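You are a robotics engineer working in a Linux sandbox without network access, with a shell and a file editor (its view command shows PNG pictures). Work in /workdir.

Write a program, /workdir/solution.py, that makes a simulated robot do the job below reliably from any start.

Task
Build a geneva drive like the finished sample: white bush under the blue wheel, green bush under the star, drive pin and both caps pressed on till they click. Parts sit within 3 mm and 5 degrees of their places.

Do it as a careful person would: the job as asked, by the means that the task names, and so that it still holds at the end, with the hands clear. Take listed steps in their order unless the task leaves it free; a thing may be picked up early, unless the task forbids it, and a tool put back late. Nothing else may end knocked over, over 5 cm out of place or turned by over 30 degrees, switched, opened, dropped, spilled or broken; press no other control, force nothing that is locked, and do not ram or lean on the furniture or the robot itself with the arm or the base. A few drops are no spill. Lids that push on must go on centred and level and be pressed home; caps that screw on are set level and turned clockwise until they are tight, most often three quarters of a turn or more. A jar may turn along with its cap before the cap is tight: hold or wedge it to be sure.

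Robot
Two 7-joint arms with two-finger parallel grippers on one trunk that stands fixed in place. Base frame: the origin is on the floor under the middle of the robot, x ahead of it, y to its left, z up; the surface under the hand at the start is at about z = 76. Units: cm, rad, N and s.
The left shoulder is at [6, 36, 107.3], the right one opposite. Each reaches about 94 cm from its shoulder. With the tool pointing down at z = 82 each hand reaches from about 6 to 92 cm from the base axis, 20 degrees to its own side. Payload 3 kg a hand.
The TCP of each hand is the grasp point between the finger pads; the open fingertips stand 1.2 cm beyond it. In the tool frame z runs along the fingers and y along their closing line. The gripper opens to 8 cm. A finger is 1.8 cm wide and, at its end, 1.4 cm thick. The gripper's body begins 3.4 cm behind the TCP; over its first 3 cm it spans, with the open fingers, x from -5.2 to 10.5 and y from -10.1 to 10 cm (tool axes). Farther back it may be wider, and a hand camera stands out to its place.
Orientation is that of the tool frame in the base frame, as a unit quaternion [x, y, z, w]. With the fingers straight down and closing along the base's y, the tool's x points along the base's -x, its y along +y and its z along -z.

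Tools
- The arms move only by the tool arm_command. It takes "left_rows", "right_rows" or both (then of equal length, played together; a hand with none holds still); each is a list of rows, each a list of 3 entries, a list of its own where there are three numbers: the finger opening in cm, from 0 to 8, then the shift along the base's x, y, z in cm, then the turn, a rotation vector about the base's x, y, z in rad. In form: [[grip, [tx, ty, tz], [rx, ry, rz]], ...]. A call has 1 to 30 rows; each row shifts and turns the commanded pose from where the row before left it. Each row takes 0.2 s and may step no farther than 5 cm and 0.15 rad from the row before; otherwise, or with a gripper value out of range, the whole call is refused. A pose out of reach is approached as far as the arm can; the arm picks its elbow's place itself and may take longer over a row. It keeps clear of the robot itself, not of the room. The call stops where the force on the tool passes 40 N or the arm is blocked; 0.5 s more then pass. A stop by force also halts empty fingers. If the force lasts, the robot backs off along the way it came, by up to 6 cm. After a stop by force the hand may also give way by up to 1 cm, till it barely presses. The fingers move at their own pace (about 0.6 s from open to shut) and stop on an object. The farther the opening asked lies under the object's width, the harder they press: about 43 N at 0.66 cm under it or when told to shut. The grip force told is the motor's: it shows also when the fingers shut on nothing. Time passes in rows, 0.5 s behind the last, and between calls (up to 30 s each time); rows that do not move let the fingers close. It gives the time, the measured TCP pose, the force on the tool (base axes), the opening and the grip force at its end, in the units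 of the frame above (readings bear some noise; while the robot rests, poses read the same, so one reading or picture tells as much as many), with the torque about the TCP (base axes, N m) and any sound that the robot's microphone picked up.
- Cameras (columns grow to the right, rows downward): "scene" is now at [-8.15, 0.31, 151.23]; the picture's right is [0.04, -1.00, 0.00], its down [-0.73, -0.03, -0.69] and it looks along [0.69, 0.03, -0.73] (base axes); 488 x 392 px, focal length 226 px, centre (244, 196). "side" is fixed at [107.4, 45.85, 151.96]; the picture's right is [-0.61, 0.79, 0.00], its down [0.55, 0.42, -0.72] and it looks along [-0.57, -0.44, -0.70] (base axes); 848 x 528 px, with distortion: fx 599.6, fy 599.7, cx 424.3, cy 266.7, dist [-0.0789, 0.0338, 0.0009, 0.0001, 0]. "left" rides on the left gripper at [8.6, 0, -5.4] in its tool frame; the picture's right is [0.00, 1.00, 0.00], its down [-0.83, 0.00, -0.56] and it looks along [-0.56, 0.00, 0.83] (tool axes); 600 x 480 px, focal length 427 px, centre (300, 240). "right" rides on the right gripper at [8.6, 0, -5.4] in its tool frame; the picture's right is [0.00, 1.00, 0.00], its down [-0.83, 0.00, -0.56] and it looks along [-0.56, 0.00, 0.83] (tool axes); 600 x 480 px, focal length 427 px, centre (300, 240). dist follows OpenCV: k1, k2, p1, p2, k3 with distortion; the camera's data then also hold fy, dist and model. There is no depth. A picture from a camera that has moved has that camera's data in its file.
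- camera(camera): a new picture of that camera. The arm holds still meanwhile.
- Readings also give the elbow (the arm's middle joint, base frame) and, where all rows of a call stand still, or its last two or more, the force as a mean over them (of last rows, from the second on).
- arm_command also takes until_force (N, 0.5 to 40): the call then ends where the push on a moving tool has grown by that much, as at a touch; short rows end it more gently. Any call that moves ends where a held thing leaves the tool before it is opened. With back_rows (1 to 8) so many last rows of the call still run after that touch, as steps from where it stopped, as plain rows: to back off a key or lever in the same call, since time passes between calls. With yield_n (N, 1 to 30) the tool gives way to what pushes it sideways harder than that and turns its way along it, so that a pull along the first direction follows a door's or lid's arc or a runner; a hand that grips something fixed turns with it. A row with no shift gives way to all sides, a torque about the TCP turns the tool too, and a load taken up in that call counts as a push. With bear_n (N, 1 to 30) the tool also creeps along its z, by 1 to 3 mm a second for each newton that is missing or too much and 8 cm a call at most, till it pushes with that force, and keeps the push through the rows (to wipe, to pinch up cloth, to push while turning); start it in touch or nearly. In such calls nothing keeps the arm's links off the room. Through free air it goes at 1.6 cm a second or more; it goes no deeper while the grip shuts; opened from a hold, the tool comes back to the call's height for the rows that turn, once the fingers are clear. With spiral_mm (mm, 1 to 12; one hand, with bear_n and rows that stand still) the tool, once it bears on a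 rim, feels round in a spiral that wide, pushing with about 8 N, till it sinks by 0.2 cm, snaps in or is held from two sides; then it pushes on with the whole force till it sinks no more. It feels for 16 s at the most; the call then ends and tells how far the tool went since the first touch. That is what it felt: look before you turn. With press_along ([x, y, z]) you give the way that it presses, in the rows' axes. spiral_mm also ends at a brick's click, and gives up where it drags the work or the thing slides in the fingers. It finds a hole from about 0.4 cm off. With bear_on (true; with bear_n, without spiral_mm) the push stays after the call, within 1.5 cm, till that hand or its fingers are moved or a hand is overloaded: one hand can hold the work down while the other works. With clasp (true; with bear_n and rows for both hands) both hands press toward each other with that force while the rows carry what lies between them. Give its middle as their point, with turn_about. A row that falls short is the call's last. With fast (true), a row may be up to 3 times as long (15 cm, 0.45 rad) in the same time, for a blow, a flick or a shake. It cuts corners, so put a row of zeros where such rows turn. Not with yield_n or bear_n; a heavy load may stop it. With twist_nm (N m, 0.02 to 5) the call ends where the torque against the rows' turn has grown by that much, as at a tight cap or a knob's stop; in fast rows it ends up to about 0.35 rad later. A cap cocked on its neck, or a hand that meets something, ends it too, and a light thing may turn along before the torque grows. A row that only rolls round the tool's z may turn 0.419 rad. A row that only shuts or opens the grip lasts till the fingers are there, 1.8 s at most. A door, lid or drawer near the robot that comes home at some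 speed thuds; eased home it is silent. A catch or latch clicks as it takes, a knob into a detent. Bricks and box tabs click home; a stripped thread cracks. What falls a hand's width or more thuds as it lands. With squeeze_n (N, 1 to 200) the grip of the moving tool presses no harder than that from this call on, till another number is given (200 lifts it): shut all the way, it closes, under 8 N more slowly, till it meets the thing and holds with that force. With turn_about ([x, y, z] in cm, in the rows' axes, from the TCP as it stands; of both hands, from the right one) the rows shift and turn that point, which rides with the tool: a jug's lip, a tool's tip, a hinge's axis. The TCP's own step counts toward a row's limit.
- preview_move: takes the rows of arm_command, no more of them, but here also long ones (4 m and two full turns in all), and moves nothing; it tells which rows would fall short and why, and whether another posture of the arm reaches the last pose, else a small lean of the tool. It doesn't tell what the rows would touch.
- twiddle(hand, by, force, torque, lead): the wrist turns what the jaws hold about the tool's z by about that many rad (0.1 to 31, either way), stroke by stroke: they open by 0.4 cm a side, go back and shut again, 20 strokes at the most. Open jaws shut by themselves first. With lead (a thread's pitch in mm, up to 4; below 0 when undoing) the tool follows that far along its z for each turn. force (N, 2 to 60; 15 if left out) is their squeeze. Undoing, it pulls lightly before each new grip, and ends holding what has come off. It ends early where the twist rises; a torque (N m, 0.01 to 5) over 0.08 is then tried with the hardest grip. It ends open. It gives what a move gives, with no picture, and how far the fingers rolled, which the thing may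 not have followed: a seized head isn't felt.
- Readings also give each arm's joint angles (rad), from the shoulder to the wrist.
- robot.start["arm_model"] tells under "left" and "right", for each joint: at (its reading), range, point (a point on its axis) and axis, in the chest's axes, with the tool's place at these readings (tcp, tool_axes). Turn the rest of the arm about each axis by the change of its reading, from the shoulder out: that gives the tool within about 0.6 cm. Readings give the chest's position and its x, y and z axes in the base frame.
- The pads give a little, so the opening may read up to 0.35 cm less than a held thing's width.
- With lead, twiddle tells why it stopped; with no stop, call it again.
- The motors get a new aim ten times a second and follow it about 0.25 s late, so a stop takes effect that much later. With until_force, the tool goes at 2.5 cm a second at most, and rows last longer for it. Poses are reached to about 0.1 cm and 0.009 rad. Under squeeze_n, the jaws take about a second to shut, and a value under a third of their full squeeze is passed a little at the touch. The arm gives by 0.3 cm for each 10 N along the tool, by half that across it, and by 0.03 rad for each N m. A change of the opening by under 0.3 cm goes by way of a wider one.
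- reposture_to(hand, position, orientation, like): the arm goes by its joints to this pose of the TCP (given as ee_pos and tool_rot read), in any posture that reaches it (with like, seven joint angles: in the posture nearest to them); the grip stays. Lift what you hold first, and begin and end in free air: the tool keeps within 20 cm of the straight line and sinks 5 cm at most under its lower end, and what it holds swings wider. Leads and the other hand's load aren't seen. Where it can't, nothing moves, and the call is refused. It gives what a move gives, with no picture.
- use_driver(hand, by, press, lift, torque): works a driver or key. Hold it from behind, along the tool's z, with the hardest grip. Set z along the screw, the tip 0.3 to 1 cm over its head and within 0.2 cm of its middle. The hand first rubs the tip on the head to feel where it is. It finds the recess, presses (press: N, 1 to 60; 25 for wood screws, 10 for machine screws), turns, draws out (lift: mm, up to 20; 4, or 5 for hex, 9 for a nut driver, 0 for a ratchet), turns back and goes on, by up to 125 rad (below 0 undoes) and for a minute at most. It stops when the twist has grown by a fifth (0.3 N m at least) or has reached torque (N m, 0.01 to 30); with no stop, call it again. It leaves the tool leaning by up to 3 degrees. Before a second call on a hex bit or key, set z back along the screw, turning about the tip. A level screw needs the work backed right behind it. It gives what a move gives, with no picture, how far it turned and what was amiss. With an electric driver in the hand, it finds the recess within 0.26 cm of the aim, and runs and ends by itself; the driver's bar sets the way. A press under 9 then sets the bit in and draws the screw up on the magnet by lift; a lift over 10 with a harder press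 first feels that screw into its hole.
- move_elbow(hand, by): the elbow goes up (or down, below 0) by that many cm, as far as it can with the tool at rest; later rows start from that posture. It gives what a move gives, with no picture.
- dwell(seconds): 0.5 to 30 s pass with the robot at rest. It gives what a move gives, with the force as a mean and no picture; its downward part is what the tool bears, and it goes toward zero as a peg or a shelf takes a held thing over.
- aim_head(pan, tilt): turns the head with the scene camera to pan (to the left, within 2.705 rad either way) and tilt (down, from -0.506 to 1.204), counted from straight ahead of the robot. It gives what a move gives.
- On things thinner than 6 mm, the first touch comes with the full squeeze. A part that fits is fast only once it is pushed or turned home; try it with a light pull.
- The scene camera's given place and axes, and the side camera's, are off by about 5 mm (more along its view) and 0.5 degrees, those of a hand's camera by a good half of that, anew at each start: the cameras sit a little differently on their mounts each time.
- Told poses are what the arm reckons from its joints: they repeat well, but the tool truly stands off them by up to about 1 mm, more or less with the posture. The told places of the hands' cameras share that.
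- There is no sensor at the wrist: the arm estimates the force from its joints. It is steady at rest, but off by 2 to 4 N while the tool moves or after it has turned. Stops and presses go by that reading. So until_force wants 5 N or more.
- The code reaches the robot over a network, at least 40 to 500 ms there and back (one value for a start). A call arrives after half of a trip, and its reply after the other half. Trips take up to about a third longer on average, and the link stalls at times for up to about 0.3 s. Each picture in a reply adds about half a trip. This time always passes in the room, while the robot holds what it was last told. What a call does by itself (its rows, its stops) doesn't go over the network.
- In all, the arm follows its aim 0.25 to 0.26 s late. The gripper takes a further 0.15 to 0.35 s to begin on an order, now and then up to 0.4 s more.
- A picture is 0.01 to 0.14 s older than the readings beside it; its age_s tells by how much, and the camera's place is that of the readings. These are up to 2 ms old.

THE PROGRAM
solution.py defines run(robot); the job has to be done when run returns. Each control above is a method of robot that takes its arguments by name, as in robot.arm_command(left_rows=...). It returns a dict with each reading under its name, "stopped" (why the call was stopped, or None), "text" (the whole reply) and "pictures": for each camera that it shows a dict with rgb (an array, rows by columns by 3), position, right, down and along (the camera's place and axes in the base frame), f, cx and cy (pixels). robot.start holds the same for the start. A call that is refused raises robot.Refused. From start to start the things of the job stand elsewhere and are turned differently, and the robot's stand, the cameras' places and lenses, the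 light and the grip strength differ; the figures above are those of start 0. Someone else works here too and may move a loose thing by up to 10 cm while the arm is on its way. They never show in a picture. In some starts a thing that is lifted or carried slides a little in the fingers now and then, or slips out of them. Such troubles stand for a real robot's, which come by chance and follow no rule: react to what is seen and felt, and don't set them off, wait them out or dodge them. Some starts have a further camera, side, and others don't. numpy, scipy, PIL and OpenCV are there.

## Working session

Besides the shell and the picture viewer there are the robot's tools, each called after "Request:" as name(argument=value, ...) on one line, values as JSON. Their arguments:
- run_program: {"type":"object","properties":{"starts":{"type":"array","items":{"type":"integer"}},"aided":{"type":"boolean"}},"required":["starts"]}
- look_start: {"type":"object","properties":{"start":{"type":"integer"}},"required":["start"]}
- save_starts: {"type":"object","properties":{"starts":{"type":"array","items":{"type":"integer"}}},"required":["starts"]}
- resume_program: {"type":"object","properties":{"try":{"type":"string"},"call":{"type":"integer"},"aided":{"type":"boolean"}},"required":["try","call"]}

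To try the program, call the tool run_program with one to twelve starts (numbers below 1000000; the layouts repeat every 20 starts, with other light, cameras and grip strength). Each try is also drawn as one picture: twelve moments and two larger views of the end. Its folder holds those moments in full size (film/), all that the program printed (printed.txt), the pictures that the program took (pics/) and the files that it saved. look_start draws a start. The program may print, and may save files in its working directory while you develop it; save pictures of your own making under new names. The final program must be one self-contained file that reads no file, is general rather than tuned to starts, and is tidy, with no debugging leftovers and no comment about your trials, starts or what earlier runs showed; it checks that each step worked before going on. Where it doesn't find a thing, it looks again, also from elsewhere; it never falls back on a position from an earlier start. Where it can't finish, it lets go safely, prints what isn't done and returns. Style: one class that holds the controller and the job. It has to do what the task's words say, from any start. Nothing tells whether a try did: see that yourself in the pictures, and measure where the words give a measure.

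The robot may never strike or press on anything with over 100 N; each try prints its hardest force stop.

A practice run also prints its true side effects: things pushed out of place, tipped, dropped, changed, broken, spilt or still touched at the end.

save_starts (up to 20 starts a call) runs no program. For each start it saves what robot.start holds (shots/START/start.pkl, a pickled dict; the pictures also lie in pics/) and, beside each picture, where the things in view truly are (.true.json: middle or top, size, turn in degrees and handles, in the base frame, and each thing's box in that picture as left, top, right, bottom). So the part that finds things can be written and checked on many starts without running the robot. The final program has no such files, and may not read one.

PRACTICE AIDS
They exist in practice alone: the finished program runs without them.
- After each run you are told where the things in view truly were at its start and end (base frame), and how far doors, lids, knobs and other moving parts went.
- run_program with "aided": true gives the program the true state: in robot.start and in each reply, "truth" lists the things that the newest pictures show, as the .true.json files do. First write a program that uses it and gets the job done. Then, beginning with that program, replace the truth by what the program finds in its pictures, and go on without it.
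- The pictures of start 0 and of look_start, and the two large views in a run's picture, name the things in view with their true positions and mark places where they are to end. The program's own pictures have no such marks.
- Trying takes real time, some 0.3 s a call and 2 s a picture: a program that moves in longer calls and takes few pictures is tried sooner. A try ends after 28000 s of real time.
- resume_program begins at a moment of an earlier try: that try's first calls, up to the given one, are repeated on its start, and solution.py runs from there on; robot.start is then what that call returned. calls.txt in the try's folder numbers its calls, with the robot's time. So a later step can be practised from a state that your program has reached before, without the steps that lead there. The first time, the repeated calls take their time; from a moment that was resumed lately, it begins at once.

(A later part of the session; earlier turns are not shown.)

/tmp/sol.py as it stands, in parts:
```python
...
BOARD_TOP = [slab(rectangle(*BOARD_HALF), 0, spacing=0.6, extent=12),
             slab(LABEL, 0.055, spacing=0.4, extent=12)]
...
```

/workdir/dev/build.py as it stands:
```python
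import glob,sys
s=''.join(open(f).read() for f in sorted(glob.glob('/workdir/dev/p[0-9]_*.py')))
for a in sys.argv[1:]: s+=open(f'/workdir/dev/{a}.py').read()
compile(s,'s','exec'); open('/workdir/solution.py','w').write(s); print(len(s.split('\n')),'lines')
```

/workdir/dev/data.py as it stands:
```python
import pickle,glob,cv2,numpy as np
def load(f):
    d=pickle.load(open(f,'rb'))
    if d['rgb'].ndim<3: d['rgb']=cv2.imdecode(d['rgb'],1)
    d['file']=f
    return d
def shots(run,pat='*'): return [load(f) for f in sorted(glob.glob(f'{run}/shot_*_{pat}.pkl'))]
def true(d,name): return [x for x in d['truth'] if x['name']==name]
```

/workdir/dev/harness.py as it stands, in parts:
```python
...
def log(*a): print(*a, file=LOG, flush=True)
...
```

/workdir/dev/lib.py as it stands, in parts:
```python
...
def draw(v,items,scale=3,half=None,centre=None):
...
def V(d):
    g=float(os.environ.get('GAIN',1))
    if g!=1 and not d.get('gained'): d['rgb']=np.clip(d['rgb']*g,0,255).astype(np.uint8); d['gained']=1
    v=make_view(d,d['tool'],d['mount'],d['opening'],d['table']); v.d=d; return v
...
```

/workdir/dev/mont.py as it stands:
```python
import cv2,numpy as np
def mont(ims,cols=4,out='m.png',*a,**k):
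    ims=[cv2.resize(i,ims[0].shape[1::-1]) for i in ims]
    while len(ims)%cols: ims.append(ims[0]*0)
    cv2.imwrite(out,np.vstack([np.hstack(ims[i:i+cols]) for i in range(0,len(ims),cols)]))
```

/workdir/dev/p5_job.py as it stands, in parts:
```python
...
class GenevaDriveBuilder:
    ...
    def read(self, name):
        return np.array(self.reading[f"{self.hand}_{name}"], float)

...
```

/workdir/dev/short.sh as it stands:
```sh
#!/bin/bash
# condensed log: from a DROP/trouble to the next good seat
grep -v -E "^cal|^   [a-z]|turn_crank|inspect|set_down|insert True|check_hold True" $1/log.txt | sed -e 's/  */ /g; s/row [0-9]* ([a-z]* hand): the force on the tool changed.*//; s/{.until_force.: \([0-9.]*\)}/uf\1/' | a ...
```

```bash
cd /workdir/dev && python build.py harness && awk 'length>110' p*.py
```

```text
1516 lines
```

Request:
run_program(starts=[1005,1045,1022,1000,1051,1023,1069,1041])

```text
start 1005: the program ran to its end; ended at 396 s after 226 calls; force stops 0; side effects: none; picture: runs/038_start1005/film.png
truly, at the start (base frame, cm): short bush middle [60.2, 6.9, 76.5], turned 29.0 degrees; long bush middle [68.7, 13.3, 77.0], turned -106.0 degrees; drive wheel middle [53.9, -19.0, 77.5], turned -176.0 degrees; star wheel middle [73.9, -29.1, 77.0], turned 123.0 degrees; drive pin middle [52.2, 6.7, 78.2], turned -93.0 degrees; shaft cap middle [57.0, 19.3, 76.7], turned 60.0 degrees; shaft cap middle [56.1, 0.3, 76.7], turned 113.0 degrees; finished geneva sample middle [70.5, 32.0, 79.8], turned -90.0 degrees; brake lever middle [91.0, 23.6, 90.0], turned to 0.0 degrees (shut 0.0, open -35.0); geneva drive board middle [70.0, -8.0, 79.5], turned -90.0 degrees; pin rest middle [76.0, 12.0, 76.7], turned -90.0 degrees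; hand wheel middle [104.8, 34.5, 96.7], turned to -0.0 degrees (shut 0.0, open 360.0); model carrier middle [92.1, -4.8, 80.5], turned -91.0 degrees
truly, at the end (base frame, cm): short bush middle [70.8, -3.5, 78.6], turned 19.0 degrees; long bush middle [70.9, -10.5, 79.1], turned -77.0 degrees; drive wheel middle [70.8, -3.5, 80.5], turned 90.0 degrees; star wheel middle [70.8, -10.5, 81.0], turned 150.0 degrees; drive pin middle [70.9, 0.0, 81.4], turned -103.0 degrees; shaft cap middle [70.8, -10.5, 82.9], turned 29.0 degrees; shaft cap middle [70.8, -3.5, 82.9], turned 114.0 degrees; finished geneva sample middle [70.5, 32.0, 79.8], turned -90.0 degrees
truly, parts that move: brake lever turns from 0 (shut) to -35 (open) degrees: 0 at the start, 0 to 0 on the way, 0 at the end; hand wheel turns from 0 (shut) to 360 (open) degrees: -0 at the start, -0 to -0 on the way, -0 at the end

start 1045: the program ran to its end; ended at 402 s after 245 calls; force stops 0; side effects: none; picture: runs/038_start1045/film.png
truly, at the start (base frame, cm): short bush middle [60.2, 6.9, 76.5], turned 29.0 degrees; long bush middle [68.7, 13.3, 77.0], turned -106.0 degrees; drive wheel middle [53.9, -19.0, 77.5], turned -176.0 degrees; star wheel middle [73.9, -29.1, 77.0], turned 123.0 degrees; drive pin middle [52.2, 6.7, 78.2], turned -93.0 degrees; shaft cap middle [57.0, 19.3, 76.7], turned 60.0 degrees; shaft cap middle [56.1, 0.3, 76.7], turned 113.0 degrees; geneva drive board middle [70.0, -8.0, 79.5], turned -90.0 degrees; finished geneva sample middle [70.5, 32.0, 79.8], turned -90.0 degrees; brake lever middle [91.0, 23.6, 90.0], turned to 0.0 degrees (shut 0.0, open -35.0); pin rest middle [76.0, 12.0, 76.7], turned -90.0 degrees; model carrier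 middle [92.1, -4.8, 80.5], turned -91.0 degrees
truly, at the end (base frame, cm): short bush middle [70.9, -3.5, 78.6], turned 18.0 degrees; long bush middle [70.8, -10.5, 79.1], turned -76.0 degrees; drive wheel middle [70.9, -3.5, 80.5], turned 90.0 degrees; star wheel middle [70.8, -10.5, 81.0], turned 150.0 degrees; drive pin middle [70.9, 0.0, 81.4], turned -93.0 degrees; shaft cap middle [70.8, -10.5, 82.9], turned 25.0 degrees; shaft cap middle [70.9, -3.5, 82.9], turned 123.0 degrees; finished geneva sample middle [70.5, 32.0, 79.8], turned -90.0 degrees
truly, parts that move: brake lever turns from 0 (shut) to -35 (open) degrees: 0 at the start, 0 to 0 on the way, 0 at the end

start 1022: the program ran to its end; ended at 492 s after 245 calls; force stops 0; side effects: none; picture: runs/038_start1022/film.png
truly, at the start (base frame, cm): short bush middle [52.0, 1.9, 76.5], turned 149.0 degrees; long bush middle [45.9, 0.8, 77.0], turned 76.0 degrees; drive wheel middle [53.4, -20.1, 77.5], turned 34.0 degrees; star wheel middle [67.6, -16.4, 77.0], turned 91.0 degrees; drive pin middle [57.0, 22.8, 78.2], turned -93.0 degrees; shaft cap middle [52.0, 7.4, 76.7], turned -15.0 degrees; shaft cap middle [68.8, 16.6, 76.7], turned -11.0 degrees; geneva drive board middle [65.0, 2.0, 79.5], turned -90.0 degrees; finished geneva sample middle [65.5, 42.0, 79.8], turned -90.0 degrees; pin rest middle [71.0, 22.0, 76.7], turned -90.0 degrees
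truly, at the end (base frame, cm): short bush middle [66.0, 6.5, 78.6], turned 158.0 degrees; long bush middle [65.9, -0.5, 79.1], turned 86.0 degrees; drive wheel middle [65.9, 6.5, 80.5], turned 90.0 degrees; star wheel middle [65.9, -0.5, 81.0], turned 89.0 degrees; drive pin middle [65.9, 9.9, 81.4], turned -113.0 degrees; shaft cap middle [65.9, 6.5, 82.9], turned -25.0 degrees; shaft cap middle [65.9, -0.5, 82.9], turned -1.0 degrees; finished geneva sample middle [65.5, 42.0, 79.8], turned -90.0 degrees

start 1000: the program ran to its end; ended at 484 s after 263 calls; force stops 0; side effects: none; picture: runs/038_start1000/film.png
truly, at the start (base frame, cm): short bush middle [55.0, 12.2, 76.5], turned 91.0 degrees; long bush middle [55.0, 17.6, 77.0], turned -112.0 degrees; drive wheel middle [56.4, -10.9, 77.5], turned -16.0 degrees; star wheel middle [74.5, -9.7, 77.0], turned -72.0 degrees; drive pin middle [63.2, 34.9, 78.2], turned 129.0 degrees; shaft cap middle [48.3, 7.6, 76.7], turned -61.0 degrees; shaft cap middle [66.8, 33.1, 76.7], turned -2.0 degrees; geneva drive board middle [70.0, 12.0, 79.5], turned -90.0 degrees; finished geneva sample middle [70.5, 52.0, 79.8], turned -90.0 degrees; pin rest middle [76.0, 32.0, 76.7], turned -90.0 degrees
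truly, at the end (base frame, cm): short bush middle [71.0, 16.8, 78.6], turned 101.0 degrees; long bush middle [71.1, 9.8, 79.1], turned -142.0 degrees; drive wheel middle [71.0, 16.8, 80.5], turned 91.0 degrees; star wheel middle [71.1, 9.8, 81.0], turned -30.0 degrees; drive pin middle [71.0, 20.3, 81.4], turned 90.0 degrees; shaft cap middle [71.0, 16.8, 82.9], turned -71.0 degrees; shaft cap middle [71.1, 9.8, 82.9], turned -5.0 degrees; finished geneva sample middle [70.5, 52.0, 79.8], turned -90.0 degrees
truly, parts that move: brake lever turns from 0 (shut) to -35 (open) degrees: 0 at the start, 0 to 0 on the way, 0 at the end

start 1051: the program ran to its end; ended at 449 s after 257 calls; force stops 0; side effects: none; picture: runs/038_start1051/film.png
truly, at the start (base frame, cm): short bush middle [64.2, 8.9, 76.5], turned 137.0 degrees; long bush middle [51.3, 2.7, 77.0], turned 150.0 degrees; drive wheel middle [48.5, -19.7, 77.5], turned -104.0 degrees; star wheel middle [64.2, -28.2, 77.0], turned -164.0 degrees; drive pin middle [49.5, -10.2, 78.2], turned 150.0 degrees; shaft cap middle [53.6, -9.9, 76.7], turned -176.0 degrees; shaft cap middle [49.4, 8.5, 76.7], turned 93.0 degrees; geneva drive board middle [65.0, -8.0, 79.5], turned -90.0 degrees; pin rest middle [71.0, 12.0, 76.7], turned -90.0 degrees; finished geneva sample middle [65.5, 32.0, 79.8], turned -90.0 degrees; brake lever middle [86.0, 23.6, 90.0], turned to 0.0 degrees (shut 0.0, open -35.0)
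truly, at the end (base frame, cm): short bush middle [65.9, -3.5, 78.6], turned 126.0 degrees; long bush middle [65.8, -10.4, 79.1], turned 160.0 degrees; drive wheel middle [65.9, -3.5, 80.5], turned 91.0 degrees; star wheel middle [65.8, -10.5, 81.0], turned -150.0 degrees; drive pin middle [65.8, 0.1, 81.4], turned 160.0 degrees; shaft cap middle [65.9, -3.4, 82.9], turned -155.0 degrees; shaft cap middle [65.8, -10.4, 82.9], turned 76.0 degrees; finished geneva sample middle [65.5, 32.0, 79.8], turned -90.0 degrees
truly, parts that move: brake lever turns from 0 (shut) to -35 (open) degrees: 0 at the start, 0 to 0 on the way, 0 at the end

start 1023: the program ran to its end; ended at 348 s after 209 calls; force stops 0; side effects: none; picture: runs/038_start1023/film.png
truly, at the start (base frame, cm): short bush middle [57.0, 21.7, 76.5], turned 163.0 degrees; long bush middle [44.4, 0.5, 77.0], turned -128.0 degrees; drive wheel middle [44.3, -19.5, 77.5], turned 99.0 degrees; star wheel middle [64.3, -28.9, 77.0], turned 171.0 degrees; drive pin middle [42.8, 15.3, 78.2], turned 170.0 degrees; shaft cap middle [67.9, 11.1, 76.7], turned 76.0 degrees; shaft cap middle [42.4, 7.0, 76.7], turned 171.0 degrees; brake lever middle [81.0, 28.6, 90.0], turned to 0.0 degrees (shut 0.0, open -35.0); geneva drive board middle [60.0, -3.0, 79.5], turned -90.0 degrees; finished geneva sample middle [60.5, 37.0, 79.8], turned -90.0 degrees; pin rest middle [66.0, 17.0, 76.7], turned -90.0 degrees
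truly, at the end (base frame, cm): short bush middle [60.9, 1.5, 78.6], turned 82.0 degrees; long bush middle [60.9, -5.5, 79.1], turned -139.0 degrees; drive wheel middle [60.9, 1.5, 80.5], turned 90.0 degrees; star wheel middle [60.9, -5.5, 81.0], turned -150.0 degrees; drive pin middle [60.9, 4.9, 81.4], turned 151.0 degrees; shaft cap middle [60.9, 1.5, 82.9], turned 156.0 degrees; shaft cap middle [60.9, -5.5, 82.9], turned 151.0 degrees; finished geneva sample middle [60.5, 37.0, 79.8], turned -90.0 degrees; brake lever middle [81.0, 28.6, 90.0], turned to 0.0 degrees (shut 0.0, open -35.0)
truly, parts that move: brake lever turns from 0 (shut) to -35 (open) degrees: 0 at the start, 0 to 0 on the way, 0 at the end

start 1069: the program ran to its end; ended at 343 s after 215 calls; force stops 0; side effects: none; picture: runs/038_start1069/film.png
truly, at the start (base frame, cm): short bush middle [63.8, 6.2, 76.5], turned 6.0 degrees; long bush middle [64.6, 16.2, 77.0], turned -179.0 degrees; drive wheel middle [56.0, -28.6, 77.5], turned 92.0 degrees; star wheel middle [70.3, -30.3, 77.0], turned -73.0 degrees; drive pin middle [80.9, -3.1, 78.2], turned 162.0 degrees; shaft cap middle [56.7, -12.0, 76.7], turned -114.0 degrees; shaft cap middle [56.1, 12.9, 76.7], turned 50.0 degrees; finished geneva sample middle [70.5, 32.0, 79.8], turned -90.0 degrees; pin rest middle [76.0, 12.0, 76.7], turned -90.0 degrees; geneva drive board middle [70.0, -8.0, 79.5], turned -90.0 degrees
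truly, at the end (base frame, cm): short bush middle [70.8, -3.5, 78.6], turned -16.0 degrees; long bush middle [70.9, -10.5, 79.1], turned -168.0 degrees; drive wheel middle [70.8, -3.5, 80.5], turned 91.0 degrees; star wheel middle [70.9, -10.5, 81.0], turned -30.0 degrees; drive pin middle [70.8, 0.0, 81.4], turned 91.0 degrees; shaft cap middle [70.8, -3.5, 82.9], turned -94.0 degrees; shaft cap middle [70.8, -10.5, 82.9], turned 30.0 degrees; finished geneva sample middle [70.5, 32.0, 79.8], turned -90.0 degrees

start 1041: the program ran to its end; ended at 384 s after 233 calls; force stops 0; side effects: none; picture: runs/038_start1041/film.png
truly, at the start (base frame, cm): short bush middle [48.3, 30.8, 76.5], turned -175.0 degrees; long bush middle [45.9, 10.7, 77.0], turned 31.0 degrees; drive wheel middle [45.1, -16.3, 77.5], turned 174.0 degrees; star wheel middle [70.2, -20.9, 77.0], turned 87.0 degrees; drive pin middle [49.3, 25.5, 78.2], turned -64.0 degrees; shaft cap middle [54.0, 21.7, 76.7], turned 1.0 degrees; shaft cap middle [45.7, 2.4, 76.7], turned -114.0 degrees; finished geneva sample middle [60.5, 42.0, 79.8], turned -90.0 degrees; pin rest middle [66.0, 22.0, 76.7], turned -90.0 degrees; brake lever middle [81.0, 33.6, 90.0], turned to 0.0 degrees (shut 0.0, open -35.0); geneva drive board middle [60.0, 2.0, 79.5], turned -90.0 degrees; model carrier middle [82.1, 5.2, 80.5], turned -91.0 degrees
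truly, at the end (base frame, cm): short bush middle [60.9, 6.5, 78.6], turned 76.0 degrees; long bush middle [60.9, -0.4, 79.1], turned 42.0 degrees; drive wheel middle [60.9, 6.5, 80.5], turned 90.0 degrees; star wheel middle [60.9, -0.5, 81.0], turned 150.0 degrees; drive pin middle [60.9, 10.0, 81.4], turned -84.0 degrees; shaft cap middle [60.9, -0.5, 82.9], turned -19.0 degrees; shaft cap middle [60.9, 6.5, 82.9], turned -109.0 degrees; finished geneva sample middle [60.5, 42.0, 79.8], turned -90.0 degrees; brake lever middle [81.0, 33.6, 90.0], turned to 0.0 degrees (shut 0.0, open -35.0); pin rest middle [66.0, 22.0, 76.7], turned -90.0 degrees
truly, parts that move: brake lever turns from 0 (shut) to -35 (open) degrees: 0 at the start, 0 to 0 on the way, 0 at the end
```

```bash
cd /workdir/dev && sed -n '12,200p' /workdir/runs/038_start1000/log.txt | sed -e 's/  */ /g; s/row [0-9]* ([a-z]* hand): the force on the tool changed.*//; s/{.until_force.: \([0-9.]*\)}/uf\1/' | cut -c1-150; for s in 1005 1045 1022 1051 1041; do echo == $s; bash short.sh /workdir/runs/038_start$s 150 | head -16; done
```

```text
 #54 t87 l way_to_seat white bush cpu7 l 6.5 leans 0.00 0.00 goal t0 drop 0.6 w2.2 L []
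 #63 t107 l pick True [55.01 12.15 76.01] t1 y0.0 hold [ 0.03 -0.01 0.83] w 2.11 f 32 L [0.0, 0.74]
 #66 t111 l check_hold True [70.85 16.5 84.39] t0 y10.2 hold [ 0.03 -0.01 0.82] L [0.75, 0.76]
 #69 t118 l insert True off [-0.01 -0.02 0.67] L []
 #72 t121 l find_on_seat 0.01 [70.88 16.48 78.09] t0 y-0.0 off [0. 0. 0.03] L [0.87]
 #73 t121 l way_to_seat blue wheel cpu9 l 0.5 leans 0.00 0.00 goal t0 drop 0 w1.6 L []
 #82 t138 l pick True [ 56.5 -10.89 75.99] t0 y-15.6 hold [-0.12 -0.01 0.8 ] w 1.54 f 32 L [0.26, 0.87]
 #84 140.5 {} [58.73, -6.4, 88.15] F [-0.4, 0.7, -0.4] w 0.0 row 7 (left hand): the held thing left the tool; the commanded p
 #101 t175 r search [ 56.71 -11.11 76.01] t0 y-20.3 L [0.87, 0.87]
 #114 t204 r follow_board [70.09 11.99 78.01] t0 y-0.2 L []
 #117 t212 l way_to_seat blue wheel cpu18 l 0.5 leans 0.00 0.00 goal t0 drop 0 w1.6 L []
 #127 t231 l pick True [ 56.67 -11.1 75.99] t0 y-20.0 hold [-0.04 -0.01 0.81] w 1.54 f 32 L [0.02, 0.86]
 #130 t236 l check_hold True [70.86 16.52 84.33] t0 y89.7 hold [-0.05 -0.01 0.82] L [0.88, 0.88]
 #133 t243 l insert True off [ 0.03 -0.03 0.04] L []
 #136 t247 l find_on_seat 0.06 [70.91 16.48 79.09] t0 y90.1 off [ 0.01 -0.02 0.03] L [0.84]
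 #137 t247 l way_to_seat green bush cpu24 l 0.9 leans 0.00 0.00 goal t0 drop 0.6 w2.2 L []
 #146 t264 l pick True [54.95 17.5 76.01] t0 y0.1 hold [-0.07 -0. 0.76] w 2.11 f 32 L [0.28, 0.93]
 #149 t268 l check_hold True [70.85 9.4 84.63] t0 y-29.8 hold [-0.07 -0. 0.76] L [0.81, 0.82]
 #152 t275 l insert True off [-0.02 0.04 0.59] L []
 #155 t279 l find_on_seat 0.04 [70.9 9.5 78.09] t0 y-0.2 off [0.02 0. 0.03] L [0.88]
 #158 t287 r way_to_seat star cpu26 r 0.9 leans 0.20 0.20 goal t0 drop 0 w2.2 L []
 #167 t303 r pick True [74.54 -9.73 75.99] t0 y18.3 hold [-0.13 -0.01 0.87] w 2.13 f 32 L [0.67, 0.85]
 #170 t308 r check_hold True [70.95 9.5 84.29] t0 y59.7 hold [-0.13 -0.01 0.88] L [0.81, 0.81]
 #173 t314 r insert True off [ 0. -0.04 -0.01] L []
 #176 t318 r find_on_seat 0.02 [70.88 9.49 80.06] t0 y-0.1 off [-0. -0. -0.] L [0.84]
 #179 t326 l way_to_seat drive pin cpu29 l 0.5 leans 0.00 0.00 goal t0 drop 0 w1.7 L []
 #188 t340 l pick True [63.19 34.85 76.01] t0 y-0.1 hold [-0.02 -0.01 0.27] w 1.62 f 32 L [0.18, 0.76]
 #191 t344 l check_hold True [70.97 20.02 82.34] t0 y-40.1 hold [-0.02 -0.01 0.27] L [0.69, 0.69]
 #191 t344 l measure_wheel [70.95 16.5 79.09] t0 y90.2 L []
 #194 352.2 uf16 [70.91, 20.04, 82.86] F [2.0, 0.4, -0.2] w 1.62 snap 
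 #194 t352 l insert True off [ 0.09 -0.04 -0.02] L []
 #195 t353 l turn_crank [70.9 16.49 79.06] t0 y89.9 L []
 #198 t357 l find_on_seat 0.04 [70.89 19.98 79.33] t0 y-0.2 off [-0.01 -0.01 0.11] L [0.86]
 #199 t357 l way_to_seat wheel's cap cpu32 l 4.9 leans 0.00 0.00 goal t0 drop 0 w1.8 L []
 #208 t372 l pick True [48.28 7.56 76. ] t0 y-0.0 hold [ 0.05 -0. 0.62] w 1.70 f 32 L [0.0, 0.92]
 #211 t377 l check_hold True [70.88 16.45 84.62] t0 y-10.0 hold [ 0.05 -0. 0.63] L [0.76, 0.78]
 #214 383.2 uf16 [70.89, 16.47, 83.5] F [1.8, -0.7, -0.3] w 1.7 snap 
 #214 t383 l insert True off [ 0.04 -0.02 -0. ] L []
 #217 t387 l find_on_seat 0.03 [70.91 16.5 82.05] t0 y-0.2 off [ 0.01 0.01 -0.02] L [0.91]
 #218 t387 l way_to_seat star's cap cpu33 l 5.1 leans 0.00 0.00 goal t0 drop 0 w1.8 L []
 #227 t401 l pick True [66.94 33.08 76. ] t0 y-0.0 hold [ 0.01 -0.01 0.66] w 1.73 f 32 L [0.16, 0.92]
 #230 t406 l check_hold True [70.9 9.59 84.49] t0 y-0.0 hold [ 0.01 -0.01 0.74] L [0.81, 0.81]
 #233 412.6 uf16 [70.81, 9.5, 83.62] F [0.1, 1.7, 0.6] w 1.7 snap 
 #233 t413 l insert True off [-0.01 -0.03 0.01] L []
 #236 t416 l find_on_seat inf [70.88 9.49 82.03] t0 y-0.2 off [ 0. 0. -0.04] L [0.25]
 #248 t437 l measure_wheel [71.06 16.77 79.06] t0 y92.3 L []
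 #248 t437 l follow_board [70.32 12.25 78.01] t0 y0.9 L []
 #248 t437 l find_on_seat 0.02 [71.17 9.76 82.05] t0 y0.9 off [ 0.01 -0.01 -0.02] L [0.85]
 #261 t466 l measure_wheel [71.06 16.78 79.05] t0 y92.3 L []
 #261 t466 l follow_board [70.32 12.24 78.01] t0 y0.9 L []
 #261 t466 l find_on_seat 0.04 [71.06 16.76 79.05] t0 y91.8 off [ 0.01 0.01 -0.02] L [0.82]
 #261 t466 l find_on_seat 0.03 [71.18 9.75 80.06] t0 y0.5 off [ 0.02 0. -0. ] L [0.88]
 #261 t466 l find_on_seat 0.0 [70.95 20.26 79.19] t1 y0.9 off [ 0. 0. -0.02] L [0.83]
 #261 t466 l find_on_seat 0.01 [71.04 16.75 82.04] t0 y0.9 off [-0. 0. -0.03] L [0.92]
 #261 t466 l find_on_seat 0.01 [71.17 9.75 82.05] t0 y0.9 off [ 0. -0. -0.02] L [0.86]
 #261 t466 l inspect [71.06 16.76 79.05] t0 y91.8 L []
cpu 50.48346466
== 1005
 #135 t233 r search [ 68.62 -33.15 76.07] t0 y-27.8 L [0.87, 0.88]
 #135 t233 r pick False [ 68.62 -33.15 76.07] t0 y-27.8 L []
 #136 t233 r way_to_seat star cpu24 r 0.0 leans 0.00 0.00 goal t0 drop 0 w2.2 L []
 #145 t254 r pick True [ 68.53 -33.21 76.07] t0 y-28.1 hold [-0. -0. 0.77] w 2.12 f 21 L [0.0, 0.67]
 #154 t267 r find_on_seat 0.02 [ 70.81 -10.49 80.14] t0 y-0.2 off [-0.01 -0. 0.02] L [0.9]
== 1045
 #124 190.9 {} [72.37, -19.97, 87.18] F [-0.2, 1.0, -0.4] w 0.0 row 9 (right hand): the held thing left the tool; the commanded 
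 #138 t213 r search [ 73.49 -27.66 76.02] t0 y-84.3 L [0.85, 0.85]
 #150 t236 r measure_wheel [70.93 -3.5 79.13] t0 y91.2 L []
 #150 t236 r follow_board [70.08 -7.99 78.02] t0 y-0.3 L []
 #151 t236 r way_to_seat star cpu28 r 0.0 leans 0.00 0.00 goal t0 drop 0 w2.2 L []
 #160 t256 r pick True [ 73.46 -27.72 76. ] t0 y-84.5 hold [ 0.01 -0. 0.72] w 2.11 f 24 L [0.16, 0.84]
 #169 t268 r find_on_seat 0.03 [ 70.87 -10.5 80.09] t0 y-0.0 off [-0. -0. 0.02] L [0.82]
== 1022
 #124 242.7 {} [66.99, -11.76, 87.04] F [0.6, 2.3, -1.2] w 0.0 row 7 (right hand): the held thing left the tool; the commanded 
 #139 t271 r search [ 67.63 -16.42 75.99] t0 y-2.0 L [0.88, 0.88]
 #152 t302 r measure_wheel [65.95 6.45 79.09] t0 y89.8 L []
 #152 t302 r follow_board [65.1 1.96 77.99] t0 y-0.4 L []
 #153 t302 r way_to_seat star cpu30 r 0.1 leans 0.00 0.00 goal t0 drop 0 w2.2 L []
 #162 t324 r pick True [ 67.6 -16.48 75.98] t0 y-1.8 hold [ 0.06 -0. 0.7 ] w 2.10 f 44 L [0.07, 0.85]
 #171 t341 r find_on_seat 0.05 [65.89 -0.55 80.06] t0 y-0.4 off [ 0. -0.01 0.02] L [0.88]
== 1051
 #90 153.8 {} [50.02, -18.39, 88.2] F [-0.4, -1.7, -1.2] w 0.0 row 7 (left hand): the held thing left the tool; the commanded p
 #106 t184 r search [ 48.3 -20.15 76.02] t0 y-98.4 L [0.89, 0.89]
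 #119 t212 r follow_board [65. -8.02 78.02] t0 y0.0 L []
 #122 t219 l way_to_seat blue wheel cpu19 l 0.6 leans 0.00 0.00 goal t0 drop 0 w1.6 L []
 #132 t237 l pick True [ 48.3 -20.19 76. ] t0 y-98.4 hold [ 0.1 -0.01 0.85] w 1.57 f 20 L [0.16, 0.88]
 #143 t257 l find_on_seat 0.06 [65.8 -3.5 79.02] t0 y90.4 off [-0. 0.01 -0.05] L [0.85]
== 1041
 #174 t274 l search [45.66 -2.86 76.06] t0 y-3.3 L [0.88, 0.88]
 #174 t274 l pick False [45.66 -2.86 76.06] t0 y-3.3 L []
 #178 t284 r way_to_seat wheel's cap cpu28 r 4.8 leans 0.00 0.00 goal t0 drop 0 w1.8 L []
 #187 t298 r pick True [45.58 -2.96 76.05] t0 y-3.4 hold [ 0.01 -0.01 0.62] w 1.71 f 27 L [0.29, 0.89]
 #193 307.1 uf16 [60.83, 6.5, 83.58] F [0.2, -0.1, 0.4] w 1.71 snap 
 #196 t311 r find_on_seat 0.08 [60.83 6.55 82.2 ] t0 y0.1 off [ 0.01 -0.01 0.08] L [0.92]
```

```bash
cd /workdir/dev && export OMP_NUM_THREADS=1 && python - <<'E'
from lib import *
ims=[]
for f in ('230_put_on','236_check_seat'):
    d=load(f'../runs/038_start1000/shot_{f}.pkl'); v=V(d); print(np.round(d['tool'],2))
    ims.append(draw(v,[(BOARD_TOP,d['board'])],scale=1))
cv2.imwrite('m.png',np.hstack(ims))
E
grep -E "^2(29|3[0-6]) " /workdir/runs/038_start1000/joints.txt | cut -c1-90;  grep -E "^2(29|3[0-6])\b" /workdir/runs/038_start1000/calls.txt
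echo; python - <<'E'
import glob,re
# board slide in all logged runs: first calibration against the last follow_board
for f in sorted(glob.glob('/workdir/runs/*/log.txt')):
    t=open(f).read()
    if 'DROP' in t: continue
    a=re.findall(r'cal \[([^\]]*)\] t\d+ y(\S+)',t); b=re.findall(r'follow_board +\[([^\]]*)\] t\d+ y(\S+)',t)
    if a and b:
        p=[float(x) for x in a[0][0].split()]; q=[float(x) for x in b[-1][0].split()]
        s=((p[0]-q[0])**2+(p[1]-q[1])**2)**.5
        print(f.split('/')[-2][1:].replace('_start',':'),'%.2f'%s+('*' if s>.15 else ''),end='; ')
E
```

```text
[[-0.76  0.65 -0.   70.91]
 [ 0.65  0.76 -0.    9.59]
 [-0.   -0.   -1.   86.03]
 [ 0.    0.    0.    1.  ]]
[[-0.76  0.65  0.   70.85]
 [ 0.65  0.76  0.    9.52]
 [-0.    0.   -1.   89.56]
 [ 0.    0.    0.    1.  ]]
229 [70.84  9.63 86.03] [ 0.39  0.71 -0.01  1.58  0.01  0.85 -0.33] [ 42.04 -45.87 103.14]
231 [70.84  9.51 85.38] [ 0.39  0.72 -0.01  1.58  0.01  0.84 -0.33] [ 42.04 -45.88 103.14]
232 [70.74  9.58 84.93] [ 0.39  0.73 -0.    1.58  0.01  0.83 -0.33] [ 42.03 -45.88 103.14]
233 [70.81  9.5  83.62] [ 0.39  0.75 -0.01  1.58  0.    0.81 -0.32] [ 42.04 -45.88 103.13]
234 [70.82  9.51 83.61] [ 0.39  0.75 -0.01  1.58  0.    0.81 -0.32] [ 42.04 -45.88 103.14]
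235 [70.78  9.56 89.56] [ 0.39  0.65 -0.    1.58  0.    0.9  -0.32] [ 42.04 -45.88 103.14]
229 406.4 s arm_command
230 406.6 s camera
231 407.9 s arm_command
232 408.9 s arm_command
233 412.6 s arm_command
234 414.2 s arm_command
235 416.4 s arm_command
236 416.6 s camera

07:17 0.09; 07:4 0.09; 07:6 0.06; 07:7 0.05; 07:9 0.12; 11:100 0.10; 11:101 0.05; 11:102 0.06; 11:103 0.04; 11:104 0.10; 11:105 0.07; 11:106 0.36*; 11:107 0.02; 12:108 0.22*; 12:109 0.11; 12:110 0.03; 12:111 0.06; 12:112 0.08; 12:113 0.02; 12:114 0.04; 12:115 0.08; 12:116 0.04; 12:117 0.07; 12:118 0.07; 12:119 0.09; 18:200 0.06; 18:201 0.06; 18:202 0.04; 18:203 0.07; 18:204 0.07; 18:205 0.10; 18:206 0.06; 18:207 0.06; 18:208 0.07; 18:209 0.10; 19:210 0.09; 19:211 0.02; 19:212 0.04; 19:213 0.04; 19:214 0.07; 19:215 0.05; 19:216 0.03; 19:217 0.04; 19:218 0.08; 19:219 0.10; 23:314 0.05; 23:315 0.04; 30:320 0.12; 30:334 0.05; 30:335 0.06; 30:337 0.05; 32:408 0.07; 37:1004 0.09; 37:1012 0.04; 37:1025 0.02; 37:1028 0.07; 37:1034 0.09; 37:1056 0.03; 37:1061 0.04; 37:1065 0.07; 37:1070 0.03; 38:1000 0.35*; 38:1005 0.04; 38:1022 0.10; 38:1023 0.07; 38:1041 0.11; 38:1045 0.02; 38:1051 0.06; 38:1069 0.02; 
```

View /workdir/dev/m.png

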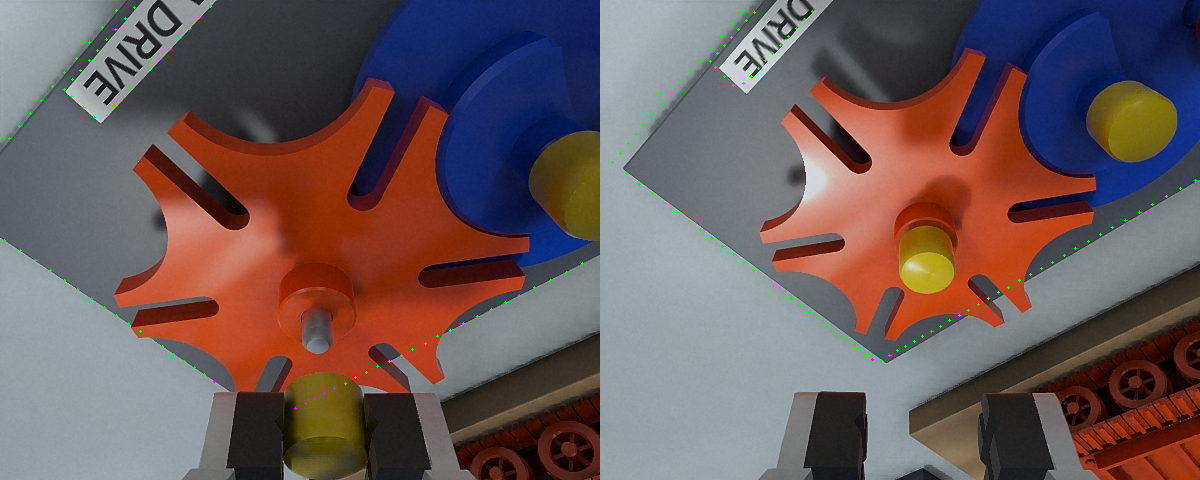

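```bash
cd /workdir && cat > solution.py <<'E'
def run(robot):
    def show(tag):
        r = robot.camera(camera="left")
        T = [(x["name"][-9:], x["centre"], x.get("yaw"), x.get("tilt")) for x in r.get("truth", []) if x["name"] in ("geneva drive board", "shaft cap", "star wheel")]
        print(tag, T)
    def grip(w):
        r = robot.arm_command(left_rows=[[w, [0, 0, 0], [0, 0, 0]]] * 4)
        print(w, r["left_ee_pos"], r["left_ft_force"], r["left_torque"], r["left_gripper_width"], r.get("heard"))
    print(robot.start["left_ee_pos"], robot.start.get("heard"))
    show("pressed")
    grip(2.48); show("open")
    robot.arm_command(left_rows=[[2.48, [0, 0, 1.5], [0, 0, 0]]] * 4); show("up")
E
```

```text
(no output)
```

Request:
resume_program(try="038_start1000", call=233, aided=true)

```text
start 1000: the program ran to its end; ended at 417 s after 5 calls; force stops 0; side effects: none; picture: runs/039_start1000/film.png
truly, at the start (base frame, cm): short bush middle [55.0, 12.2, 76.5], turned 91.0 degrees; long bush middle [55.0, 17.6, 77.0], turned -112.0 degrees; drive wheel middle [56.4, -10.9, 77.5], turned -16.0 degrees; star wheel middle [74.5, -9.7, 77.0], turned -72.0 degrees; drive pin middle [63.2, 34.9, 78.2], turned 129.0 degrees; shaft cap middle [48.3, 7.6, 76.7], turned -61.0 degrees; shaft cap middle [66.8, 33.1, 76.7], turned -2.0 degrees; geneva drive board middle [70.0, 12.0, 79.5], turned -90.0 degrees; finished geneva sample middle [70.5, 52.0, 79.8], turned -90.0 degrees; pin rest middle [76.0, 32.0, 76.7], turned -90.0 degrees
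truly, at the end (base frame, cm): short bush middle [70.9, 16.5, 78.6], turned 100.0 degrees; long bush middle [70.9, 9.5, 79.1], turned -142.0 degrees; drive wheel middle [70.9, 16.5, 80.5], turned 90.0 degrees; star wheel middle [70.9, 9.5, 81.0], turned -30.0 degrees; drive pin middle [70.9, 20.0, 81.4], turned 89.0 degrees; shaft cap middle [70.9, 16.5, 82.9], turned -72.0 degrees; shaft cap middle [70.9, 9.5, 82.9], turned -6.0 degrees; geneva drive board middle [70.1, 12.0, 79.5], turned -90.0 degrees; model carrier middle [92.1, 15.2, 80.5], turned -91.0 degrees; pin rest middle [76.0, 32.0, 76.7], turned -90.0 degrees; misprinted bracket middle [103.5, 13.9, 78.4], turned -90.0 degrees; hardboard base middle [102.5, 17.0, 76.9], turned -90.0 degrees; printed hatch middle [105.8, 8.5, 78.4], turned -90.0 degrees; printed link middle [105.5, 22.5, 78.5], turned -55.0 degrees; finished geneva sample middle [70.5, 52.0, 79.8], turned -90.0 degrees
truly, parts that move: brake lever turns from 0 (shut) to -35 (open) degrees: 0 at the start, 0 to 0 on the way, 0 at the end
[70.81, 9.52, 83.63] snap
pressed [('tar wheel', [70.9, 9.5, 81.0], -30.0, 0), ('shaft cap', [70.9, 16.5, 82.9], -72.0, 0), ('shaft cap', [70.8, 9.5, 82.9], -6.0, 0), ('ive board', [70.1, 12.0, 79.5], -90.0, 0)]
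2.48 [70.81, 9.52, 83.62] [0.1, 1.9, 0.4] [-0.17, 0.04, -0.11] 2.51 None
open [('tar wheel', [70.9, 9.5, 81.0], -30.0, 0), ('shaft cap', [70.9, 16.5, 82.9], -72.0, 0), ('shaft cap', [70.9, 9.5, 82.9], -6.0, 0), ('ive board', [70.1, 12.0, 79.5], -90.0, 0)]
up [('tar wheel', [70.9, 9.5, 81.0], -30.0, 0), ('shaft cap', [70.9, 16.5, 82.9], -72.0, 0), ('shaft cap', [70.9, 9.5, 82.9], -6.0, 0), ('ive board', [70.1, 12.0, 79.5], -90.0, 0)]
```

```bash
cd /workdir && cat > solution.py <<'E'
import numpy as np
def run(robot):
    last = [robot.start]
    def cap():
        r = robot.camera(camera="left")
        return np.array(min((x["centre"] for x in r["truth"] if x["name"] == "shaft cap"), key=lambda c: c[1]))
    def go(w, s=(0, 0, 0), n=3):
        last[0] = robot.arm_command(left_rows=[[w, [float(x) for x in s], [0, 0, 0]]] + [[w, [0, 0, 0], [0, 0, 0]]] * n)
    rng = np.random.default_rng(0); c = cap(); off = np.array(robot.start["left_ee_pos"]) - c
    go(2.48)
    for mode in ("plain", "staged"):
        out = []
        for i in range(40):
            e = rng.uniform(-1, 1, 3) * [0.06, 0.06, 0.15]
            go(2.48, c + off + e - last[0]["left_ee_pos"]); go(0)
            go(0, (0, 0, rng.uniform(-0.3, 0.1)), 1)
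            if mode == "staged": go(2.08)
            go(2.48)
            n = cap(); out.append(round(float(np.linalg.norm((n - c)[:2])) * 10)); c = n
        print(mode, "".join(map(str, out)), c)
    robot.arm_command(left_rows=[[2.48, [0, 0, 1.5], [0, 0, 0]]] * 4)
E
```

```text
(no output)
```

Request:
resume_program(try="038_start1000", call=233, aided=true)

```text
start 1000: the program ran to its end; ended at 1056 s after 443 calls; force stops 0; side effects: none; picture: runs/040_start1000/film.png
truly, at the start (base frame, cm): short bush middle [55.0, 12.2, 76.5], turned 91.0 degrees; long bush middle [55.0, 17.6, 77.0], turned -112.0 degrees; drive wheel middle [56.4, -10.9, 77.5], turned -16.0 degrees; star wheel middle [74.5, -9.7, 77.0], turned -72.0 degrees; drive pin middle [63.2, 34.9, 78.2], turned 129.0 degrees; shaft cap middle [48.3, 7.6, 76.7], turned -61.0 degrees; shaft cap middle [66.8, 33.1, 76.7], turned -2.0 degrees; geneva drive board middle [70.0, 12.0, 79.5], turned -90.0 degrees; finished geneva sample middle [70.5, 52.0, 79.8], turned -90.0 degrees; pin rest middle [76.0, 32.0, 76.7], turned -90.0 degrees
truly, at the end (base frame, cm): drive wheel middle [72.1, 17.7, 80.5], turned 94.0 degrees; star wheel middle [72.4, 10.7, 81.0], turned -27.0 degrees; drive pin middle [71.8, 21.2, 81.4], turned 93.0 degrees; shaft cap middle [72.1, 17.7, 82.9], turned -69.0 degrees; shaft cap middle [72.4, 10.7, 82.9], turned -11.0 degrees; geneva drive board middle [71.5, 13.1, 79.5], turned -88.0 degrees; model carrier middle [92.1, 15.2, 80.5], turned -91.0 degrees; pin rest middle [76.0, 32.0, 76.7], turned -90.0 degrees; misprinted bracket middle [103.5, 13.9, 78.4], turned -90.0 degrees; hardboard base middle [102.5, 17.0, 76.9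], turned -90.0 degrees; printed hatch middle [105.8, 8.5, 78.4], turned -90.0 degrees; printed link middle [105.5, 22.5, 78.5], turned -55.0 degrees; finished geneva sample middle [70.5, 52.0, 79.8], turned -90.0 degrees; crawler cab middle [116.1, 16.5, 82.7], turned -89.0 degrees; model crawler middle [115.7, 16.2, 79.6], turned -89.0 degrees
plain 1000100001011110000110111040000000001100 [71.9 10.3 82.9]
staged 0010110000000000000100011100100100111001 [72.4 10.7 82.9]
```

```bash
cd /workdir && cat > solution.py <<'E'
import numpy as np
def run(robot):
    last = [robot.start]
    def cap():
        r = robot.camera(camera="left")
        return np.array(min((x["centre"] for x in r["truth"] if x["name"] == "shaft cap"), key=lambda c: c[1]))
    def go(w, s=(0, 0, 0), n=3):
        last[0] = robot.arm_command(left_rows=[[w, [float(x) for x in s], [0, 0, 0]]] + [[w, [0, 0, 0], [0, 0, 0]]] * n)
        return last[0]["left_gripper_width"]
    rng = np.random.default_rng(1); c = cap(); home = np.array(robot.start["left_ee_pos"]); off = home - c
    go(2.48)
    out = {"plain": [], "staged": []}
    for i in range(360):
        mode = list(out)[i % 2]
        e = rng.uniform(-1, 1, 3) * [0.06, 0.06, 0.15]; dz = rng.uniform(-0.3, 0.1)
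        go(2.48, c + off + e - last[0]["left_ee_pos"], 1); go(0)
        go(0, (*(home - last[0]["left_ee_pos"])[:2], dz), 2)
        c = last[0]["left_ee_pos"] - off; f = last[0]["left_ft_force"]
        w = [go(2.08)] if mode == "staged" else []
        w.append(go(2.48))
        n = cap(); d = float(np.linalg.norm((n - c)[:2])); out[mode].append(round(d * 10))
        if d > 0.17: print(i, mode, np.round(n - c, 2), "e", e.round(2), "dz %.2f" % dz, f, last[0]["left_ft_force"], w)
        c = n
    for mode in out: print(mode, np.bincount(out[mode]))
    robot.arm_command(left_rows=[[2.48, [0, 0, 1.5], [0, 0, 0]]] * 4)
E
```

```text
(no output)
```

Request:
resume_program(try="038_start1000", call=233, aided=true)

```text
start 1000: the program ran to its end; ended at 3161 s after 1983 calls; force stops 0; side effects: none; picture: runs/041_start1000/film.png
truly, at the start (base frame, cm): short bush middle [55.0, 12.2, 76.5], turned 91.0 degrees; long bush middle [55.0, 17.6, 77.0], turned -112.0 degrees; drive wheel middle [56.4, -10.9, 77.5], turned -16.0 degrees; star wheel middle [74.5, -9.7, 77.0], turned -72.0 degrees; drive pin middle [63.2, 34.9, 78.2], turned 129.0 degrees; shaft cap middle [48.3, 7.6, 76.7], turned -61.0 degrees; shaft cap middle [66.8, 33.1, 76.7], turned -2.0 degrees; geneva drive board middle [70.0, 12.0, 79.5], turned -90.0 degrees; finished geneva sample middle [70.5, 52.0, 79.8], turned -90.0 degrees; pin rest middle [76.0, 32.0, 76.7], turned -90.0 degrees
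truly, at the end (base frame, cm): drive wheel middle [71.7, 16.5, 80.5], turned 88.0 degrees; star wheel middle [70.8, 9.6, 81.0], turned -38.0 degrees; drive pin middle [71.8, 20.0, 81.4], turned 87.0 degrees; shaft cap middle [71.7, 16.5, 82.9], turned -79.0 degrees; shaft cap middle [70.8, 9.6, 82.9], turned -6.0 degrees; geneva drive board middle [70.3, 12.2, 79.5], turned -98.0 degrees; model carrier middle [92.1, 15.2, 80.5], turned -91.0 degrees; pin rest middle [76.0, 32.0, 76.7], turned -90.0 degrees; misprinted bracket middle [103.5, 13.9, 78.4], turned -90.0 degrees; hardboard base middle [102.5, 17.0, 76.9], turned -90.0 degrees; printed hatch middle [105.8, 8.5, 78.4], turned -90.0 degrees; printed link middle [105.5, 22.5, 78.5], turned -55.0 degrees; finished geneva sample middle [70.5, 52.0, 79.8], turned -90.0 degrees
43 staged [-0.1   0.14  0.23] e [ 0.02 -0.01 -0.04] dz -0.10 [3.6, 0.5, 2.8] [1.3, 2.5, 1.7] [2.11, 2.51]
83 staged [0.1  0.18 0.03] e [ 0.04 -0.03 -0.07] dz 0.03 [-1.5, 0.7, 1.0] [0.5, 2.1, 0.1] [2.08, 2.48]
168 plain [-0.12 -0.27  0.03] e [-0.04 -0.   -0.04] dz -0.08 [-3.5, 5.1, 2.6] [1.1, 3.0, -0.4] [2.48]
175 staged [-0.18  0.2   0.01] e [ 0.05 -0.05 -0.06] dz -0.01 [3.3, -0.8, -1.4] [1.1, 1.5, -1.2] [2.08, 2.48]
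185 staged [-0.09  0.17  0.  ] e [ 0.01 -0.05  0.04] dz 0.00 [3.2, -0.7, -0.9] [2.2, 1.9, -0.6] [2.08, 2.48]
225 staged [ 0.22 -0.12  0.39] e [-0.06  0.02 -0.08] dz 0.08 [-0.1, 3.9, 0.4] [1.9, 1.7, 0.3] [2.11, 2.51]
244 plain [ 0.27 -0.1   0.2 ] e [-0.03  0.05  0.04] dz -0.12 [-3.1, 2.1, 3.4] [1.8, 2.7, 0.1] [2.51]
246 plain [ 0.15 -0.13  0.28] e [-0.02  0.01 -0.07] dz -0.08 [0.1, 4.2, 3.5] [1.8, 3.6, 1.1] [2.51]
284 plain [-0.08 -0.16  0.02] e [-0.03  0.04 -0.01] dz 0.05 [3.3, 2.9, 1.0] [1.7, 2.2, 0.3] [2.48]
290 plain [-0.16  0.12  0.03] e [ 0.01 -0.06  0.13] dz -0.04 [2.0, -0.9, 0.3] [0.7, 1.5, 0.4] [2.48]
324 plain [-0.12  0.19 -0.03] e [-0.02 -0.06  0.13] dz 0.00 [-0.4, -0.5, 1.9] [-1.2, 1.5, 0.1] [2.51]
326 plain [-0.16  0.09  0.13] e [ 0.05  0.05 -0.02] dz -0.13 [1.2, -0.8, 2.2] [-1.2, 0.0, 0.1] [2.51]
344 plain [ 0.17 -0.12  0.25] e [-0.04  0.01  0.02] dz 0.03 [0.3, 3.3, 1.9] [1.4, 1.1, 1.0] [2.54]
355 staged [-0.17  0.13  0.16] e [ 0.06 -0.05  0.06] dz -0.22 [4.9, -1.9, 2.3] [0.9, 1.0, 0.2] [2.13, 2.51]
plain [ 51 117  10   2]
staged [ 58 112   8   2]
```

```bash
cd /workdir/dev && python build.py && cp /workdir/solution.py final_v3.py && grep -n -E "open\(|pickle|truth|print\(|harness" /workdir/solution.py; python -m pyflakes /workdir/solution.py 2>&1 | head
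```

```text
1450 lines
1439:            print(f"Stopped: {trouble}. Not done: {left}.")
python3.13: No module named pyflakes
```

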